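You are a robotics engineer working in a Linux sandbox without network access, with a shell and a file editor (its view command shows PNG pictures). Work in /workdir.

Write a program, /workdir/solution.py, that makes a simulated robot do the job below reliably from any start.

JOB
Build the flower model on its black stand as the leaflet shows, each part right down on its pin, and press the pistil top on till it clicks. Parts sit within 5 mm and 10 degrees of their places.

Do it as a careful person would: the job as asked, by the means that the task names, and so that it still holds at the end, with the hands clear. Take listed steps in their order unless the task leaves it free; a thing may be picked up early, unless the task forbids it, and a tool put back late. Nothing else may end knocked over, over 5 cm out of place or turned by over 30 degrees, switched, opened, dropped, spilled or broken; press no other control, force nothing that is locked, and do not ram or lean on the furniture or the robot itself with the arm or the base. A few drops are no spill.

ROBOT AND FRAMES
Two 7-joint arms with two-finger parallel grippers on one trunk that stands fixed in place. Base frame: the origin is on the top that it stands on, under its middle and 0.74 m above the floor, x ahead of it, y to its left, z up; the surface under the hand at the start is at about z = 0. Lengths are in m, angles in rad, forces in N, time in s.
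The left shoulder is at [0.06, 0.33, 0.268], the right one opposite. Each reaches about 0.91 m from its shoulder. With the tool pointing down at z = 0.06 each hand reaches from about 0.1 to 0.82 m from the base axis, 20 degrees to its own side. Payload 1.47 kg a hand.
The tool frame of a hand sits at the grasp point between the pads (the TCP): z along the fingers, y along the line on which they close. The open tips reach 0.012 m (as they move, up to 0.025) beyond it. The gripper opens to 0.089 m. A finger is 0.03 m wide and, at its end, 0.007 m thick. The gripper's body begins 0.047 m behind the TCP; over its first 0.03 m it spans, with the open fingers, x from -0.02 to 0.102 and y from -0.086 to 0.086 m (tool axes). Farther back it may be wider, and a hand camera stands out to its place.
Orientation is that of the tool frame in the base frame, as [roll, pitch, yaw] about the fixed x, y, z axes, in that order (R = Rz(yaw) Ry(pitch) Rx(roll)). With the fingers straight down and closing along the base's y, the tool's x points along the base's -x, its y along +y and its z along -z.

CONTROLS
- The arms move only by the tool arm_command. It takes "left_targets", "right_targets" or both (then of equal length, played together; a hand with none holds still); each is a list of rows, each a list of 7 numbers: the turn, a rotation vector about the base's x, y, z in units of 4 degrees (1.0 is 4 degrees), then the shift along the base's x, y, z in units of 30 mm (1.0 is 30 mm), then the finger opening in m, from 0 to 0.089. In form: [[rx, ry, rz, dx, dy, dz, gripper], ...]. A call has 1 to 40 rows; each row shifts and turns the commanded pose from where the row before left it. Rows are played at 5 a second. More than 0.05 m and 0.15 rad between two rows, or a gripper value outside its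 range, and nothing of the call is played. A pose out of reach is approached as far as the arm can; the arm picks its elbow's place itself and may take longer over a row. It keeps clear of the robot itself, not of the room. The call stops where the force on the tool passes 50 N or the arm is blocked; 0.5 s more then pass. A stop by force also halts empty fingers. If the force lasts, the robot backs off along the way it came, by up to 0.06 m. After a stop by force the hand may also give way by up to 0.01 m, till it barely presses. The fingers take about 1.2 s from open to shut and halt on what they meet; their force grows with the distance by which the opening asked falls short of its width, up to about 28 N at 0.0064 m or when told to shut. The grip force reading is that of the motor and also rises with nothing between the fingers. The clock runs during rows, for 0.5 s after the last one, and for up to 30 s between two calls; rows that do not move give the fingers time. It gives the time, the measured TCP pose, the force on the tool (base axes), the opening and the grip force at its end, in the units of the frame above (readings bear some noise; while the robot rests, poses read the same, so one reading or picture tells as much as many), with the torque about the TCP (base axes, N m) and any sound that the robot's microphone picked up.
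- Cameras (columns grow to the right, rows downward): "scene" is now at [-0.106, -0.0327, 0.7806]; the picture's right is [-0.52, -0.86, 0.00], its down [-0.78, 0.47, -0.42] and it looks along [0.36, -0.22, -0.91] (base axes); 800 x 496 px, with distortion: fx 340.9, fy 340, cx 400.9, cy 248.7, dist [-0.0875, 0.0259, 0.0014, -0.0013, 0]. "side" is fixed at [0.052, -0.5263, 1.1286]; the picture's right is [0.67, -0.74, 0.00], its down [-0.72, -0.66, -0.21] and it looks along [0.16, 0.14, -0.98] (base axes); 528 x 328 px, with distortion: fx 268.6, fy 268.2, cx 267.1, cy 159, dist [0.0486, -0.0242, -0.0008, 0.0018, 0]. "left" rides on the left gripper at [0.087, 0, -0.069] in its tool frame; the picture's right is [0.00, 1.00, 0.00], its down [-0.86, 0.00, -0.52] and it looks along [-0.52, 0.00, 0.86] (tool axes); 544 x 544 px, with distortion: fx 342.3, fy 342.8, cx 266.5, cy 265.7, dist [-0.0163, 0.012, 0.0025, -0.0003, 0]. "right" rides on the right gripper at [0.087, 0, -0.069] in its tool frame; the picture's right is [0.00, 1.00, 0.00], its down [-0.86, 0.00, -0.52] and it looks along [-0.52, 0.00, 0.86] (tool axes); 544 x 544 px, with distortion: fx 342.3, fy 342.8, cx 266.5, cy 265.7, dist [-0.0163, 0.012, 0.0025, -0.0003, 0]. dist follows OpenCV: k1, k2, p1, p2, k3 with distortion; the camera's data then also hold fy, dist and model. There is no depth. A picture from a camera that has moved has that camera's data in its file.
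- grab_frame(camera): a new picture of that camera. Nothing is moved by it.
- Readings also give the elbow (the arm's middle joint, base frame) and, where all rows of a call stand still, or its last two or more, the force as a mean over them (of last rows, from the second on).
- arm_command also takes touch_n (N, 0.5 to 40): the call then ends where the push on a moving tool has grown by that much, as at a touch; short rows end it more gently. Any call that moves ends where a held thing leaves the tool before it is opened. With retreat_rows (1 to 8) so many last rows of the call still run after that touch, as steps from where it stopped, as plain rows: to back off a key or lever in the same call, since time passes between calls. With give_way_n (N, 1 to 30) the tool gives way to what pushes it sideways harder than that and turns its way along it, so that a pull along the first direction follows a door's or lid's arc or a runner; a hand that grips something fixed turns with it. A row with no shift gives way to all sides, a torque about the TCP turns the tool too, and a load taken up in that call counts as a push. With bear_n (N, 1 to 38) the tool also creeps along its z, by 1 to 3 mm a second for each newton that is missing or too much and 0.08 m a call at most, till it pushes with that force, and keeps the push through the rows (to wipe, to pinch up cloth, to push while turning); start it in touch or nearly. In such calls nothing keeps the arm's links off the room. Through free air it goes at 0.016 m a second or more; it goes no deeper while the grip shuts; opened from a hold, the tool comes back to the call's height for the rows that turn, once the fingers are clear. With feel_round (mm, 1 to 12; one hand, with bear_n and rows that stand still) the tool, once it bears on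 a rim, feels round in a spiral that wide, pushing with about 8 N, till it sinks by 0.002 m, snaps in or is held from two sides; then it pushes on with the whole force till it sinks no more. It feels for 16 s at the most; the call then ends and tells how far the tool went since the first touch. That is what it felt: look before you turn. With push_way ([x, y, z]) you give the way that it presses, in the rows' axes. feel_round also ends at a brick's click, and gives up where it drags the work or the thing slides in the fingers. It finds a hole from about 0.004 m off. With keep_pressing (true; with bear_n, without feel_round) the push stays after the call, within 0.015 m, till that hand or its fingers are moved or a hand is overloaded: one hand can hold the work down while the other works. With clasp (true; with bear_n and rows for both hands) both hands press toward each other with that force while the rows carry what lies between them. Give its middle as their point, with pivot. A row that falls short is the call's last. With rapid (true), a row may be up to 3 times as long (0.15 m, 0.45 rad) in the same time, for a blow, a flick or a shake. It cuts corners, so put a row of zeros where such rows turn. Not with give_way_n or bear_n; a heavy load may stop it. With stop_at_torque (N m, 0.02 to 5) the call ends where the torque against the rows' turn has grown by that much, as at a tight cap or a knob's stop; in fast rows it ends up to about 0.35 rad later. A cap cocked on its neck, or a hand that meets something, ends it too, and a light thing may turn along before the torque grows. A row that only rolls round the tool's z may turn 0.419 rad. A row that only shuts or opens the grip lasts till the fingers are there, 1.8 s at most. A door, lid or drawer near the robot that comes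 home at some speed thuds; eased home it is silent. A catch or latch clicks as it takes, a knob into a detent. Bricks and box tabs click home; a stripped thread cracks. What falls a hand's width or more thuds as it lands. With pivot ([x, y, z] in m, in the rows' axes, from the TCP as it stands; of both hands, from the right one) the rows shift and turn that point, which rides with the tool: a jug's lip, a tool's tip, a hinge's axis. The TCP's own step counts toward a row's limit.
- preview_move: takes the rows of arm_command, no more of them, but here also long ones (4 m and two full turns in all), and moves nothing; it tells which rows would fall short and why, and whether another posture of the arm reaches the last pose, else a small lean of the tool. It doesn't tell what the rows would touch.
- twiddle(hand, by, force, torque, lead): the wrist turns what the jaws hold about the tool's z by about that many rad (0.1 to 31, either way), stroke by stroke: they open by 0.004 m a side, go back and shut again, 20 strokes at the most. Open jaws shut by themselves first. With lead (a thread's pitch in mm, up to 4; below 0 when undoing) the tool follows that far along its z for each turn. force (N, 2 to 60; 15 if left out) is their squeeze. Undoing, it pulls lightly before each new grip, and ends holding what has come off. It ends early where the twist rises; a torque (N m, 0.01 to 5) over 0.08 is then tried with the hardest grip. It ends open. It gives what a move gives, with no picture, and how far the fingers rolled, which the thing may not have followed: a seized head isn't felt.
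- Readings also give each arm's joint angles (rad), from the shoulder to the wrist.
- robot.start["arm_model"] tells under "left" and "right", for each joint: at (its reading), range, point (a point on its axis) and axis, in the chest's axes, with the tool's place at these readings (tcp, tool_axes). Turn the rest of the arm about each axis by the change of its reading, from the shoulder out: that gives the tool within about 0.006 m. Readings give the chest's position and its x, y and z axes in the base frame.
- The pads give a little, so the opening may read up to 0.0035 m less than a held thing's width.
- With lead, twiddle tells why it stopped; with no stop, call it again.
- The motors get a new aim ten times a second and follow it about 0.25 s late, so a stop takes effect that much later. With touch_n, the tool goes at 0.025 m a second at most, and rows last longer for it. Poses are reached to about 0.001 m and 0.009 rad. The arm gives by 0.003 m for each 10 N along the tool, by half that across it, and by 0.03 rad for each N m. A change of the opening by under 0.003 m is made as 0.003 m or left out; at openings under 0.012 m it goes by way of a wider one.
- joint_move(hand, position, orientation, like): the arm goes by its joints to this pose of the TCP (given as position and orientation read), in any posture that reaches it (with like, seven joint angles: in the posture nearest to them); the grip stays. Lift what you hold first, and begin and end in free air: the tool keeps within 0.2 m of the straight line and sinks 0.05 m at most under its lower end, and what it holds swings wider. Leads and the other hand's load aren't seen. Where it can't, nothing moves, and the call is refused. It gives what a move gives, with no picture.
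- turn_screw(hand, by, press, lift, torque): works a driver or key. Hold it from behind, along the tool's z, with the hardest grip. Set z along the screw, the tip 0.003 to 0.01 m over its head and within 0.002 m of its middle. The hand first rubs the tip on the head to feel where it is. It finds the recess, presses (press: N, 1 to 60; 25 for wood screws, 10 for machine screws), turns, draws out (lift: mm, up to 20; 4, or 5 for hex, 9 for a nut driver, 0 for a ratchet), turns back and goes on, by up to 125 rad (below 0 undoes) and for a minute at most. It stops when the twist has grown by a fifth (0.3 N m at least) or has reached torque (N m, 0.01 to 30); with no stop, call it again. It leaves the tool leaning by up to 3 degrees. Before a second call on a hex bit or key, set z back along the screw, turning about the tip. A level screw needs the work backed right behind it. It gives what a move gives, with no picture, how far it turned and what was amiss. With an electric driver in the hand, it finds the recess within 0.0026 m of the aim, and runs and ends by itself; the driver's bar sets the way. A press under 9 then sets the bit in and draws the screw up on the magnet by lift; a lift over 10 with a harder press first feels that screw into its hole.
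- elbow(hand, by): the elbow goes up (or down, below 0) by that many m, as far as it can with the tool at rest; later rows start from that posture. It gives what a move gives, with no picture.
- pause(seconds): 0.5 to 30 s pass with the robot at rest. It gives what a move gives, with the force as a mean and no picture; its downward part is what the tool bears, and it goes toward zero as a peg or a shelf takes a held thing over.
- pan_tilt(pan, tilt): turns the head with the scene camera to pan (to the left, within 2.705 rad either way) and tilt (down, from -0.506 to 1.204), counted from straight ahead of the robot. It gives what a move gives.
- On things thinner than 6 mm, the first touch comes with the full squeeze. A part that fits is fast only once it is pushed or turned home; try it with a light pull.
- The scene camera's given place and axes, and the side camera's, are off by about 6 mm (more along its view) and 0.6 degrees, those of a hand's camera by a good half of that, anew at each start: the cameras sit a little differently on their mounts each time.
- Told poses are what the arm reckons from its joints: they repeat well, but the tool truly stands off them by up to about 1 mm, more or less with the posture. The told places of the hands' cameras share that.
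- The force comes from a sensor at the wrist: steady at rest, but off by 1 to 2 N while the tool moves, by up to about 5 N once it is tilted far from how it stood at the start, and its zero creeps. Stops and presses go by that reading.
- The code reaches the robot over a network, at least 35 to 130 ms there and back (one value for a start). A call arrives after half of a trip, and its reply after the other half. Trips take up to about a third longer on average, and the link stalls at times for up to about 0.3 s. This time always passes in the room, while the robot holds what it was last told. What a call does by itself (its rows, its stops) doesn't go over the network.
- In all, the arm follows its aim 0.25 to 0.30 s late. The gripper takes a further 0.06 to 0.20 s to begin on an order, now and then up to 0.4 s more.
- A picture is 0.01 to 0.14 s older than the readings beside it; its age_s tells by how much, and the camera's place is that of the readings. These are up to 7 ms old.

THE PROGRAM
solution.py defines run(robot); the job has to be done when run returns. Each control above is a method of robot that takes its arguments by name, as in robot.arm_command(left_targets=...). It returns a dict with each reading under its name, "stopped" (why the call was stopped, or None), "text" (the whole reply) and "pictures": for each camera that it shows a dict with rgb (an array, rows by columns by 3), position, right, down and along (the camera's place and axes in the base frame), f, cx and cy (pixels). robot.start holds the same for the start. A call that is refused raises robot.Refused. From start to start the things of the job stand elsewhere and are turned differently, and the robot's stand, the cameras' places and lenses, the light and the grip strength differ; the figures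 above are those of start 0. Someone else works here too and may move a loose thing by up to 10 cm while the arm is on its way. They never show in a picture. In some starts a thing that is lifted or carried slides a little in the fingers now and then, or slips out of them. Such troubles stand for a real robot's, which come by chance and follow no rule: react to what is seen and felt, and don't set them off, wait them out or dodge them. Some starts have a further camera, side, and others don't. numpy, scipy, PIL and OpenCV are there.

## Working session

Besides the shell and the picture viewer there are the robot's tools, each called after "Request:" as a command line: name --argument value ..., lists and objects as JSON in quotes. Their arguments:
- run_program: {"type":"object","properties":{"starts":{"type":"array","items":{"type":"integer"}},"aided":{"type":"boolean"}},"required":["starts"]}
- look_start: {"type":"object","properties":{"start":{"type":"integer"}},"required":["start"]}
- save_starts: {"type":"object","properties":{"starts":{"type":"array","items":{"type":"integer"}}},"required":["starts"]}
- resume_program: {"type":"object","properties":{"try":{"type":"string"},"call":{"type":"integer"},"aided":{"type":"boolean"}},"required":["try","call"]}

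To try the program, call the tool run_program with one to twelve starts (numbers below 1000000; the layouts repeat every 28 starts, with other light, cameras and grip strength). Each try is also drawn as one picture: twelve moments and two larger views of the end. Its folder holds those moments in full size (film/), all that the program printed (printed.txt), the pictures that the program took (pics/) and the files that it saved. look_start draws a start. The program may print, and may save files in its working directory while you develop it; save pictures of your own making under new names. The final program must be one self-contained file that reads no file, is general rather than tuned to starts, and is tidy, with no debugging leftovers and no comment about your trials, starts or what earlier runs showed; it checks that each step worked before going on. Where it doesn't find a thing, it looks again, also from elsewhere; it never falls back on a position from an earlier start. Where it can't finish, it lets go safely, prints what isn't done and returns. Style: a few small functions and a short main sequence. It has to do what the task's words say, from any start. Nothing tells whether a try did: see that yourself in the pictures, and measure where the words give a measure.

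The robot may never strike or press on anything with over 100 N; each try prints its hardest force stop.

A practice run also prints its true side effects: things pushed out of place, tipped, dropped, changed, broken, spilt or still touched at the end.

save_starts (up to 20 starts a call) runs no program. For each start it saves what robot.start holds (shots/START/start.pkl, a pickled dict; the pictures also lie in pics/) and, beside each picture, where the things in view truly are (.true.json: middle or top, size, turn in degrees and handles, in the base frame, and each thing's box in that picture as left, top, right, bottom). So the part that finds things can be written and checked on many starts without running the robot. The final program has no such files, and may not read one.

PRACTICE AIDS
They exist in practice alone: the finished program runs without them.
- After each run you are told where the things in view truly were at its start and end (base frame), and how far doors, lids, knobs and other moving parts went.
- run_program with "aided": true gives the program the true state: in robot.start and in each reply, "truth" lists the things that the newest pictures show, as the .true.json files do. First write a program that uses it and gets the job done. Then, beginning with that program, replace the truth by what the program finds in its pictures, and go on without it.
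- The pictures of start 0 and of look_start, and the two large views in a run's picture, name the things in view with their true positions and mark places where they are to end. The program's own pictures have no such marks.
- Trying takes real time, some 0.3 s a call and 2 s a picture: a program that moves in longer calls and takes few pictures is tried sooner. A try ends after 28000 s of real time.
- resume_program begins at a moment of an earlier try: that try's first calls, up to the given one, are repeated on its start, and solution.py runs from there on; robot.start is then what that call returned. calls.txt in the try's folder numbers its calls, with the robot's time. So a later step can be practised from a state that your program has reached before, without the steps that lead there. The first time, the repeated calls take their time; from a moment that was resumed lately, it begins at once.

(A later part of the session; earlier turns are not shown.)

View /workdir/my/a.png

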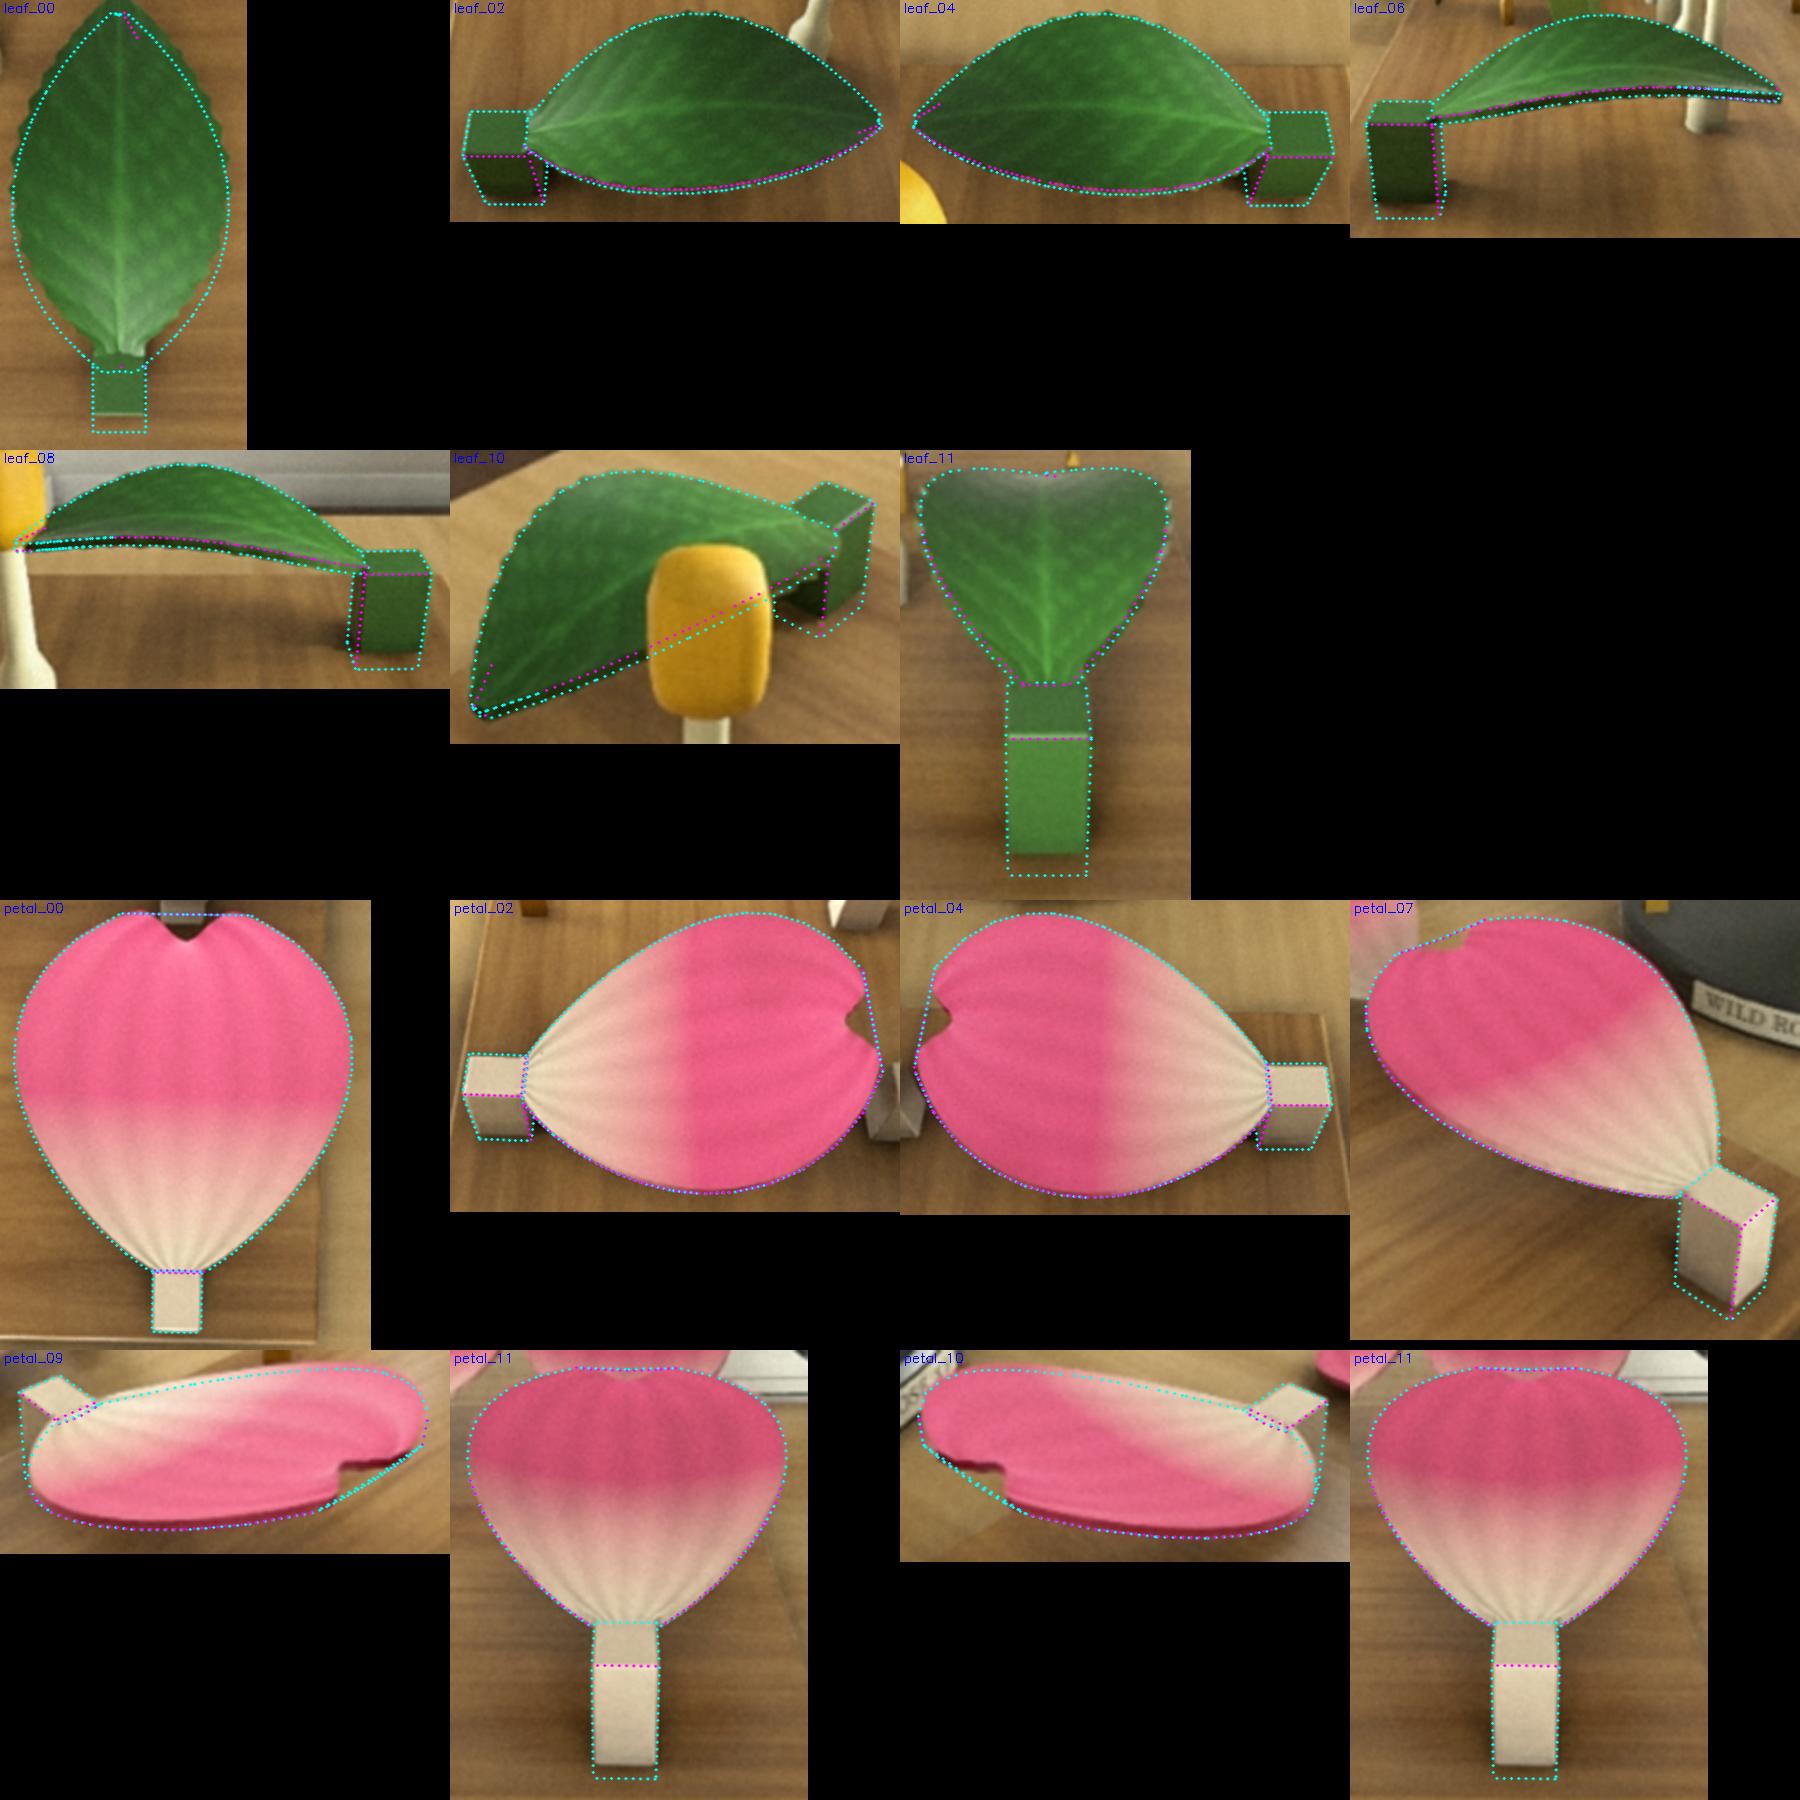

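```bash
cd /workdir && ls -la . dev my runs | head -150
```

```text
.:
total 44
drwxr-xr-x  8 agent agent 4096 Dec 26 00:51 .
drwxr-xr-x 22 root  root  4096 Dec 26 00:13 ..
drwxr-xr-x  2 agent agent 4096 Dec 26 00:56 dev
drwxr-xr-x  2 agent agent 4096 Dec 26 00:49 my
drwxr-xr-x  2 agent agent 4096 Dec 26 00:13 pics
drwxr-xr-x  7 agent agent 4096 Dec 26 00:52 runs
drwxr-xr-x 16 agent agent 4096 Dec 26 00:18 shots
-rw-r--r--  1 agent agent 6220 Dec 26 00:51 solution.py
drwxr-xr-x  3 agent agent 4096 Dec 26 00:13 start0

dev:
total 64
drwxr-xr-x 2 agent agent  4096 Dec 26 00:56 .
drwxr-xr-x 8 agent agent  4096 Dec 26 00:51 ..
-rw-r--r-- 1 agent agent  4856 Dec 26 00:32 ba.py
-rw-r--r-- 1 agent agent   645 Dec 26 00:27 crop.py
-rw-r--r-- 1 agent agent   865 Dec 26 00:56 fit2.py
-rw-r--r-- 1 agent agent  1419 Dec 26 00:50 fit_blade.py
-rw-r--r-- 1 agent agent  2677 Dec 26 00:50 fit_finger.py
-rw-r--r-- 1 agent agent  1947 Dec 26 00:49 fit_stand.py
-rw-r--r-- 1 agent agent   473 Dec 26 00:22 geo.py
-rw-r--r-- 1 agent agent   703 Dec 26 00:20 mont.py
-rw-r--r-- 1 agent agent 11831 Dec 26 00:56 mv.py
-rw-r--r-- 1 agent agent  5514 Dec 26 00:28 xlib.py

my:
total 10336
drwxr-xr-x 2 agent agent    4096 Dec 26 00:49 .
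drwxr-xr-x 8 agent agent    4096 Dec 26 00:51 ..
-rw-r--r-- 1 agent agent 2236190 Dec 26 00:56 a.png
-rw-r--r-- 1 agent agent 1216831 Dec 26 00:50 b.png
-rw-r--r-- 1 agent agent 3525229 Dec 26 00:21 m0.png
-rw-r--r-- 1 agent agent 3589746 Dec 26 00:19 m1.png

runs:
total 28
drwxr-xr-x 7 agent agent 4096 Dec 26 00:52 .
drwxr-xr-x 8 agent agent 4096 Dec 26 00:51 ..
drwxr-xr-x 3 agent agent 4096 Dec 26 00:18 002_start1
drwxr-xr-x 4 agent agent 4096 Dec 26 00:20 003_start1
drwxr-xr-x 4 agent agent 4096 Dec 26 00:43 004_start12
drwxr-xr-x 4 agent agent 4096 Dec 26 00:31 005_start12
drwxr-xr-x 4 agent agent 4096 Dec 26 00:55 006_start7
```

```bash
cd /workdir && cat dev/xlib.py && cat dev/mv.py
```

```text
import numpy as np, cv2, json, pickle, time
from scipy.spatial.transform import Rotation as Rot

def rpy(o): return Rot.from_euler('xyz', o).as_matrix()
def down(yaw=0., tilt=0.):
    """tool down; the camera looks towards heading yaw; tilt>0 leans the fingers forward"""
    return Rot.from_euler('z', yaw).as_matrix() @ Rot.from_euler('y', -tilt).as_matrix() @ np.diag([-1., 1, -1])
CAMP = np.array([0.087, 0, -0.069])
class X:
    def __init__(s, robot):
        s.r = robot; s.last = robot.start; s.n = 0
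        s.grip = {h: 0.0887 for h in ('left', 'right')}
    def pose(s, h):
        return np.array(s.last[h + '_position']), rpy(s.last[h + '_orientation'])
    def move(s, h, p, R=None, g=None, step=0.04, **kw):
        p0, R0 = s.pose(h)
        if R is None: R = R0
        if g is not None: s.grip[h] = g
        rv = Rot.from_matrix(R @ R0.T).as_rotvec(); d = np.array(p) - p0
        n = int(max(1, np.ceil(np.linalg.norm(d) / step), np.ceil(np.linalg.norm(rv) / 0.14)))
        row = list(rv / n / np.radians(4)) + list(d / n / 0.03) + [s.grip[h]]
        s.last = s.r.arm_command(**{h + '_targets': [row] * n}, **kw)
        p1, R1 = s.pose(h)
        print('move', h, np.round(p, 4), 'err', np.round(p1 - p, 4), round(np.degrees(Rot.from_matrix(R @ R1.T).magnitude()), 2), s.last['stopped'], s.last[h + '_joint angles'])
        return s.last
    def jmove(s, h, p, R, **kw):
        s.last = s.r.joint_move(hand=h, position=list(map(float, p)), orientation=list(Rot.from_matrix(R).as_euler('xyz')), **kw)
        return s.last
    def shot(s, cam, name):
        r = s.r.grab_frame(camera=cam)
        pic = r['pictures'][cam]
        d = {k: v for k, v in s.last.items() if k != 'pictures'}
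        d.update({k: v for k, v in r.items() if k != 'pictures'})
        d['pic'] = dict(pic)
        pickle.dump(d, open(f'{name}.pkl', 'wb'))
        cv2.imwrite(f'{name}.png', pic['rgb'][:, :, ::-1])
        return r
    def lookat(s, h, target, dist, yaw, tilt, **kw):
        R = down(yaw, tilt)
        al = R @ np.array([-0.5176, 0, 0.8556])
        p = np.array(target) - al * dist - R @ CAMP
        return s.move(h, p, R, **kw)

class Kin:
    def __init__(s, start, h):
        m = start['arm_model'][h]
        s.at = np.array(m['at']); s.lim = np.array(m['range']); s.pt = np.array(m['point']) + start['chest position']
        s.ax = np.array(m['axis']); s.ax /= np.linalg.norm(s.ax, axis=1)[:, None]
        s.tcp = np.array(m['tcp']) + start['chest position']; s.R0 = Rot.from_matrix(np.array(m['tool_axes']).T).as_matrix()
    def fk(s, q):
        R = np.eye(3); t = np.zeros(3); P = []; A = []
        Rs = Rot.from_rotvec(s.ax * (q - s.at)[:, None]).as_matrix()
        for i in range(7):
            P.append(R @ s.pt[i] + t); A.append(R @ s.ax[i])
            t = t + R @ (s.pt[i] - Rs[i] @ s.pt[i]); R = R @ Rs[i]
        return R @ s.tcp + t, R @ s.R0, np.array(P), np.array(A)
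    def ik(s, p, R, q):
        q = np.array(q, float)
        for it in range(80):
            p1, R1, P, A = s.fk(q)
            e = np.r_[p - p1, 0.2 * Rot.from_matrix(R @ R1.T).as_rotvec()]
            if np.linalg.norm(e) < 2e-4: return q
            J = np.r_[np.cross(A, p1 - P).T, 0.2 * A.T]
            dq = J.T @ np.linalg.solve(J @ J.T + 1e-4 * np.eye(6), e)
            q = np.clip(q + dq * min(1, 0.4 / np.abs(dq).max()), s.lim[:, 0] + 0.1, s.lim[:, 1] - 0.1)
        return None
    def solve(s, p, R, q0):
        best = None
        d = p - s.pt[0]; a = np.arctan2(d[1], d[0]) * s.ax[0][2]
        for seed in [q0] + [[a + b, -0.2, -b, 2.0, 0, 1.4, w] for w in (-2, 0, 2) for b in (0, .8, -.8)]:
            q = s.ik(p, R, seed)
            if q is None: continue
            if s.fk(q)[2][3][2] < 0.35: continue
            c = 0.2 * np.abs(q - q0).sum() + abs(q[2]) + 0.5 * abs(q[4])
            if best is None or c < best[0]: best = (c, q)
        return None if best is None else best[1]

def view(x, h, target, dist, yaw, tilt, name, zs=0.27):
    R = down(yaw, tilt); al = R @ np.array([-0.5176, 0, 0.8556])
    p = np.array(target) - al * dist - R @ CAMP
    k = Kin(x.r.start, h); up = np.array([p[0], p[1], max(p[2], zs)])
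    q0 = np.array(x.last[h + '_joint angles'])
    q = k.solve(up, R, q0)
    if q is None or k.ik(p, R, q) is None:
        print(name, 'no ik'); return
    if k.fk(q)[2][4:, 0].max() > 0.5:
        print(name, 'near wall'); return
    p0, R0 = x.pose(h)
    if p0[2] < zs - 0.01: x.move(h, [p0[0], p0[1], zs])
    try:
        x.jmove(h, up, R, like=list(q))
    except x.r.Refused as e:
        print(name, 'refused', e); return
    print(name, 'like', np.round(q, 2), 'got', x.last[h + '_joint angles'], x.last['clock'])
    x.move(h, p, R)
    x.shot(h, name)

def go(x, h, p, R, name=''):
    k = Kin(x.r.start, h); q0 = np.array(x.last[h + '_joint angles'])
    q = k.solve(np.array(p, float), R, q0)
    if q is None:
        print(name, 'no ik'); return False
    try:
        x.jmove(h, p, R, like=list(q))
    except x.r.Refused as e:
        print(name, 'refused', e); return False
    return True
def camgo(x, h, target, dist, yaw, tilt):
    R = down(yaw, tilt); al = R @ np.array([-0.5176, 0, 0.8556])
    return go(x, h, np.array(target) - al * dist - R @ CAMP, R)
def grip(x, h, g):
    x.grip[h] = g
    x.last = x.r.arm_command(**{h + '_targets': [[0, 0, 0, 0, 0, 0, g]] * 3})
    print('grip', h, g, x.last[h + '_opening'], x.last[h + '_grip_force'], x.last['clock'])
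def roll(R, a): return R @ Rot.from_euler('z', a).as_matrix()
"""modelling toolkit"""
import numpy as np, cv2, pickle
from scipy.spatial.transform import Rotation as Rot
MM=1e-3
def pose(R=None,p=(0,0,0)):
    T=np.eye(4); T[:3,3]=p
    if R is not None: T[:3,:3]=R
    return T
def turn(axis,a,p=(0,0,0)): return pose(Rot.from_euler(axis,a).as_matrix(),p)
def app(T,X): return np.asarray(X)@T[:3,:3].T+T[:3,3]
def six(z): return pose(Rot.from_rotvec(z[3:6]).as_matrix(),z[:3])
inv=np.linalg.inv
MOUNT=pose(np.array([[0,1,0],[-0.85619,0,-0.51667],[-0.51667,0,0.85619]]).T,(0.0867,0,-0.0692))
MOUNT[:3,:3]=Rot.from_matrix(MOUNT[:3,:3]).as_matrix()
def loft(rings):
    rings=np.array(rings,float); k,n=rings.shape[:2]
    V=np.vstack([rings.reshape(-1,3),rings[0].mean(0),rings[-1].mean(0)])
    a=(np.arange(k-1)[:,None]*n+np.arange(n)).ravel(); b=a-a%n+(a+1)%n
    i=np.arange(n); j=(i+1)%n; top=(k-1)*n
    F=np.vstack([np.c_[a,b,b+n],np.c_[a,b+n,a+n],np.c_[j,i,i*0+k*n],np.c_[i+top,j+top,i*0+k*n+1]])
    return V,F
def lathe(prof,n=24,sy=1):
    a=np.arange(n)*2*np.pi/n
    return loft([np.c_[r*np.cos(a),sy*r*np.sin(a),np.full(n,z)] for r,z in prof])
def taper(prof,c=(0,0)):
    return loft([[(c[0]+sx*hx,c[1]+sy*hy,z) for sx,sy in((1,1),(-1,1),(-1,-1),(1,-1))] for hx,hy,z in prof])
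def box(lo,hi):
    c=(np.array(lo)+hi)/2;h=(np.array(hi)-lo)/2
    return taper([(h[0],h[1],lo[2]),(h[0],h[1],hi[2])],c)
def moved(T,s):
    return app(T,s[0]),(s[1] if np.linalg.det(T[:3,:3])>0 else s[1][:,::-1])
def verts(solids): return np.vstack([s[0] for s in solids])
class Mesh:
    def __init__(s,solids,crease=0.85):
        off=np.cumsum([0]+[len(v) for v,_ in solids])
        s.V=verts(solids); s.F=np.vstack([f+o for (_,f),o in zip(solids,off)])
        s.solid=np.repeat(np.arange(len(solids)),np.diff(off))
        t=s.V[s.F]; n=np.cross(t[:,1]-t[:,0],t[:,2]-t[:,0]); s.N=n/(np.linalg.norm(n,axis=1)[:,None]+1e-20)
        e=np.sort(s.F[:,[0,1,1,2,2,0]].reshape(-1,2),axis=1); o=np.lexsort(e.T)
        s.E=e[o[::2]]; s.EF=(o//3).reshape(-1,2)
        s.crease=(s.N[s.EF[:,0]]*s.N[s.EF[:,1]]).sum(1)<crease
class View:
    def __init__(s,pic,T):
        s.rgb=pic['rgb']; s.T=T; s.f=np.array([pic['f'],pic['fy']]); s.c=np.array([pic['cx'],pic['cy']]); s.d=pic['dist']
        x=s.rgb.astype(np.float32)+12; t=x.sum(2)
        s.feat=cv2.GaussianBlur(np.dstack([np.sqrt(t/400),4*(x[...,1]-x[...,0])/t,4*(x[...,2]-x[...,1])/t]),(0,0),0.6)
    def px(s,X):
        x,y=X[:,0]/X[:,2],X[:,1]/X[:,2]; r=np.minimum(x*x+y*y,2); k=1+s.d[0]*r+s.d[1]*r*r
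        return np.c_[x*k+2*s.d[2]*x*y+s.d[3]*(r+2*x*x),y*k+s.d[2]*(r+2*y*y)+2*s.d[3]*x*y]*s.f+s.c
    def proj(s,X): return s.px(app(inv(s.T),X))
    def ray(s,uv):
        K=np.array([[s.f[0],0,s.c[0]],[0,s.f[1],s.c[1]],[0,0,1]])
        n=cv2.undistortPoints(np.array(uv,float).reshape(-1,1,2),K,np.array(s.d,float)).reshape(-1,2)
        return np.c_[n,np.ones(len(n))]@s.T[:3,:3].T
def hidden(X,tris,slack=0.0006):
    """X, tris in camera frame"""
    tris=tris[(tris[:,:,2]>0.005).all(1)]
    n=np.cross(tris[:,1]-tris[:,0],tris[:,2]-tris[:,0]); d=(n*tris[:,0]).sum(1)
    tris,n,d=tris[d<-1e-16],n[d<-1e-16],d[d<-1e-16]
    X32=X.astype(np.float32)
    ins=np.ones((len(X),len(tris)),bool)
    for k in range(3): ins&=X32@np.cross(tris[:,k],tris[:,(k+1)%3]).astype(np.float32).T<0
    i,j=np.nonzero(ins)
    t=d[j]/(X[i]*n[j]).sum(1)
    out=np.zeros(len(X),bool); out[i[(1-t)*X[i,2]>slack]]=True
    return out
def contour(m,T,v,occ=None,step=3.0,creases=True,rng=np.random.default_rng(0)):
    C=inv(v.T)@T; V=app(C,m.V); eye=inv(C)[:3,3]
    front=(m.N*(eye-m.V[m.F[:,0]])).sum(1)>0
    fa,fb=front[m.EF[:,0]],front[m.EF[:,1]]
    sil=fa!=fb; e=np.nonzero((sil|(creases&m.crease&fa))&(V[m.E,2]>0.02).all(1))[0]
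    a,b=v.px(V[m.E[e,0]]),v.px(V[m.E[e,1]]); L=np.linalg.norm(b-a,axis=1)
    cum=np.r_[0,np.cumsum(L)]; s=np.arange(step/2,cum[-1],step); k=np.searchsorted(cum,s)-1; t=(s-cum[k])/L[k]
    tan=(b-a)[k]/L[k,None]; n=np.c_[-tan[:,1],tan[:,0]]; e=e[k]
    X=V[m.E[e,0]]*(1-t[:,None])+V[m.E[e,1]]*t[:,None]; uv=v.px(X)
    N=(m.N[m.EF[e]].sum(1))@C[:3,:3].T
    n*=np.where(((v.px(X+N*1e-4)-uv)*n).sum(1)<0,-1,1)[:,None]
    tris=V[m.F]
    if occ is not None: tris=np.vstack([tris,app(inv(v.T),occ.reshape(-1,3)).reshape(-1,3,3)])
    ok=((uv>4)&(uv<np.array(v.rgb.shape[1::-1])-5)).all(1)
    Xo=X.copy(); Xo[:,:2]+=n*(0.3*X[:,2:]/v.f)
    ok[ok]=~hidden(Xo[ok],tris)
    return dict(e=e[ok],t=t[ok],uv=uv[ok],n=n[ok],sil=sil[e[ok]],X=X[ok])
def edges(v,uv,n,reach):
    s=np.arange(-reach-1.5,reach+1.6,0.5,dtype=np.float32)
    P=(uv[:,None]+n[:,None]*s[:,None]).astype(np.float32); tan=(n[:,None,::-1]*[1,-1]).astype(np.float32)
    prof=sum(cv2.remap(v.feat,P+k*tan,None,cv2.INTER_LINEAR,borderMode=cv2.BORDER_REPLICATE) for k in(-1,0,1))/3
    g=np.linalg.norm(prof[:,3:]-prof[:,:-3],axis=2)/1.5; s=(s[3:]+s[:-3])/2
    peak=(g[:,1:-1]>=g[:,:-2])&(g[:,1:-1]>g[:,2:])
    sc=peak*np.sqrt(g[:,1:-1])*np.exp(-0.5*(s[1:-1]/(0.8*reach))**2)
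    k=sc.argmax(1)+1; i=np.arange(len(k)); a,b,c=g[i,k-1],g[i,k],g[i,k+1]
    return s[k]+0.25*np.clip((a-c)/(a-2*b+c-1e-9),-1,1),b*(sc.max(1)>0)
def load(f,hand='right',err=np.zeros(6)):
    d=pickle.load(open(f,'rb')); p=d['pic']
    Rc=Rot.from_matrix(np.array([p['right'],p['down'],p['along']]).T).as_matrix()
    tool=pose(Rc@MOUNT[:3,:3].T,d[hand+'_position'])
    v=View(p,tool@MOUNT@six(err)); v.tool=tool; v.d_=d; v.name=f.split('/')[-1][:-4]; v.opening=d[hand+'_opening']
    return v
ERR12=np.r_[np.array([-0.47,-1.18,-0.75])*MM,np.radians([-0.006,0.334,-0.472])]
def draw(v,cs,sc=3,boxp=None,pad=25):
    uv=np.vstack([c['uv'] for c in cs]) if cs else None
    if boxp is None:
        lo=np.maximum(uv.min(0)-pad,0).astype(int); hi=np.minimum(uv.max(0)+pad,543).astype(int)
    else: lo,hi=np.array(boxp[:2]),np.array(boxp[2:])
    if sc>20: sc=sc/max(hi-lo)
    im=cv2.resize(v.rgb[lo[1]:hi[1],lo[0]:hi[0],::-1],None,fx=sc,fy=sc,interpolation=cv2.INTER_CUBIC)
    for c in cs:
        for p,s in zip((c['uv']-lo+0.5)*sc-0.5,c['sil']): cv2.circle(im,tuple((p*16).round().astype(int)),14,(255,255,0) if s else (255,0,255),-1,cv2.LINE_AA,4)
    im=im[::-1,::-1].copy(); cv2.putText(im,getattr(v,'name',''),(3,12),0,0.45,(255,0,0),1)
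    return im
def sheet(ims,cols,out):
    H=max(i.shape[0] for i in ims);W=max(i.shape[1] for i in ims); rows=(len(ims)+cols-1)//cols
    m=np.zeros((rows*H,cols*W,3),np.uint8)
    for k,i in enumerate(ims): m[k//cols*H:k//cols*H+i.shape[0],k%cols*W:k%cols*W+i.shape[1]]=i
    cv2.imwrite(out,m)
def shapefit(build,z0,sig,views,place,reaches=(6,4,3,2,2,1.5,1.5),occ=None,viewsig=(0.00025,0.0005),creases=True,step=2.5,reg=None,keep=None):
    """build(z)->solids (mm params); place(z,view)->T; sig: prior sigma per param (0 = fixed)"""
    z=np.array(z0,float); sig=np.array(sig,float); fr=np.nonzero(sig>0)[0]; nv=len(views); D=np.zeros((nv,6))
    T0=[v.T.copy() for v in views]; sv=np.repeat(viewsig,3)
    for reach in reaches:
        m=Mesh(build(z)); dz=[]
        for j in fr:
            zz=z.copy(); zz[j]+=1e-3; dz.append((zz,verts(build(zz))))
        Js=[];rs=[];ws=[]
        for i,v in enumerate(views):
            T=place(z,v); c=contour(m,T,v,None if occ is None else occ(v),step,creases)
            if keep is not None:
                k=keep(m,c,v); c={a:b[k] for a,b in c.items()}
            if len(c['t'])==0: continue
            d,g=edges(v,c['uv'],c['n'],reach)
            def pts(V): return V[m.E[c['e'],0]]*(1-c['t'][:,None])+V[m.E[c['e'],1]]*c['t'][:,None]
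            J=np.zeros((len(d),len(fr)+6*nv))
            for k,(zz,V) in enumerate(dz): J[:,k]=((v.proj(app(place(zz,v),pts(V)))-c['uv'])*c['n']).sum(1)/1e-3
            for k in range(6):
                e=np.zeros(6);e[k]=1e-6
                J[:,len(fr)+6*i+k]=((v.px(app(inv(six(e)),c['X']))-c['uv'])*c['n']).sum(1)/1e-6
            Js.append(J);rs.append(d);ws.append(np.minimum(g/0.06,1)**2)
        J=np.vstack(Js);r=np.concatenate(rs);w0=np.concatenate(ws)
        P=np.r_[1/sig[fr]**2,np.tile(1/sv**2,nv)]; x0=np.r_[(z-z0)[fr],D.ravel()]; x=np.zeros(len(P))
        Hr=np.zeros((len(P),len(P)));br=np.zeros(len(P))
        if reg is not None:
            r0=reg(z);Jr=np.array([(reg(zz)-r0)/1e-3 for zz,_ in dz]).T; Hr[:len(fr),:len(fr)]=Jr.T@Jr; br[:len(fr)]=-Jr.T@r0
        for it in range(6):
            w=w0/(1+((r-J@x)/max(0.4,reach/4))**2)
            x=np.linalg.solve(J.T@(J*w[:,None])+np.diag(P)+Hr,J.T@(w*r)-P*x0+br)
        z[fr]+=x[:len(fr)]; D+=x[len(fr):].reshape(nv,6)
        for v,T,dd in zip(views,T0,D): v.T=T@six(dd)
    print('n',len(r),'median |r|',np.median(np.abs(r-J@x)[w0>0.5]).round(3),'view corr mm',(D[:,:3].std(0)*1000).round(2))
    return z
from scipy.interpolate import CubicSpline
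def blade(tab,thick,n=15,across=(-1,-0.6,0,0.6,1),notch=0):
    """tab rows: x, z, half width, camber (mm)"""
    tab=np.asarray(tab,float); cs=CubicSpline(np.linspace(0,1,len(tab)),tab); s=np.linspace(0,1,n)
    u=np.r_[across,across[::-1]]; side=np.repeat([-0.5,0.5],len(across))*thick
    rings=[]
    for (x,z,w,c),d in zip(cs(s),cs(s,1)):
        nx,nz=np.array([-d[1],d[0]])/np.hypot(d[0],d[1]); h=side+c*u*u
        rings.append(np.c_[x+nx*h,max(w,0.2)*u,z+nz*h])
    return loft(rings)
def mm(S): return [(v*MM,f) for v,f in S]
def fingers(v,w=None):
    import fit_finger as ff
    z=[0]*6+[0,14.6,1.05,38,2.08,1.8,15.9,41,7,2.3,7.7,6.55,14,4.6]
    w=v.opening/MM if w is None else w
    S=ff.build(z)+mm([box((-15,3,-90),(15,22,-36))])
    T=pose(p=np.array([0,w/2,ff.reach(w)])*MM)
    m=Mesh([moved(M@T,s) for s in S for M in(np.eye(4),turn('z',np.pi))])
    return m.V[m.F]
def own(v): return app(v.tool,fingers(v).reshape(-1,3)).reshape(-1,3,3)
def finger_mesh(w):
    import fit_finger as ff
    S=ff.build([0]*6+[0,14.6,1.05,38,2.08,1.8,15.9,41,7,2.3,7.7,6.55,14,4.6]); w=w/MM
    return Mesh([moved(M@pose(p=np.array([0,w/2,ff.reach(w)])*MM),s) for s in S for M in(np.eye(4),turn('z',np.pi))])
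def calibrate(views,verbose=True):
    import fit_finger as ff
    v=views[0]; m=finger_mesh(v.opening); v.T=v.tool@MOUNT
    c=contour(m,v.tool,v,creases=False); k=app(MOUNT,c['X'])[:,2]>-0.02
    bright=np.max([w.rgb[...,0] for w in views if w.opening>0.085],0)>110
    best=[]
    S=np.stack(np.meshgrid(np.arange(-60,61,2),np.arange(-60,61,2)),-1).reshape(-1,1,2)
    def at(uv): q=np.clip((uv+S).round().astype(int),0,543); return bright[q[...,1],q[...,0]].mean(1)
    s=S[(at(c['uv'][k]+4*c['n'][k])-at(c['uv'][k]-4*c['n'][k])).argmax(),0]
    E=pose(p=(-s[0]/342*0.088,-s[1]/342*0.088,0)); prior=np.repeat([1/0.005**2,1/0.01**2],3)
    for reach in(14,10,8,6,4,3,2,1.5,1.5):
        Js=[];rs=[];ws=[]
        for v in views:
            v.T=v.tool@MOUNT@E; m=finger_mesh(v.opening); c=contour(m,v.tool,v,creases=False)
            o=np.clip((c['uv']+c['n']*(3+reach)).round().astype(int),0,543)
            k=(v.rgb[o[:,1],o[:,0],0]>110)&(app(MOUNT@E,c['X'])[:,2]>(ff.reach(v.opening/MM)-39)*MM)
            X,n,uv=c['X'][k],c['n'][k],c['uv'][k]
            if k.sum()<5: continue
            d,g=edges(v,uv,n,reach)
            a=np.c_[n*v.f/X[:,2:],-(n*v.f*X[:,:2]).sum(1)/X[:,2]**2]
            Js.append(np.c_[-a,-np.cross(X,a),np.ones(len(a))]);rs.append(d);ws.append(np.minimum(g/0.06,1)**2)
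        J=np.vstack(Js);r=np.concatenate(rs);w0=np.concatenate(ws)/len(views);x=np.zeros(7)
        e0=np.r_[E[:3,3],Rot.from_matrix(E[:3,:3]).as_rotvec(),0];P=np.r_[prior,1]*0.2
        for it in range(6):
            w=w0/(1+((r-J@x)/max(0.4,reach/4))**2)
            x=np.linalg.solve(J.T@(J*w[:,None])+np.diag(P),J.T@(w*r)-P*e0)
        E=E@six(x)
    e=np.r_[E[:3,3],Rot.from_matrix(E[:3,:3]).as_rotvec()]
    for v in views: v.T=v.tool@MOUNT@E
    if verbose: print('calib',s,(e[:3]/MM).round(2),np.degrees(e[3:]).round(3),'bias',x[6].round(2),'med',np.median(np.abs(r-J@x)).round(2))
    return e
```

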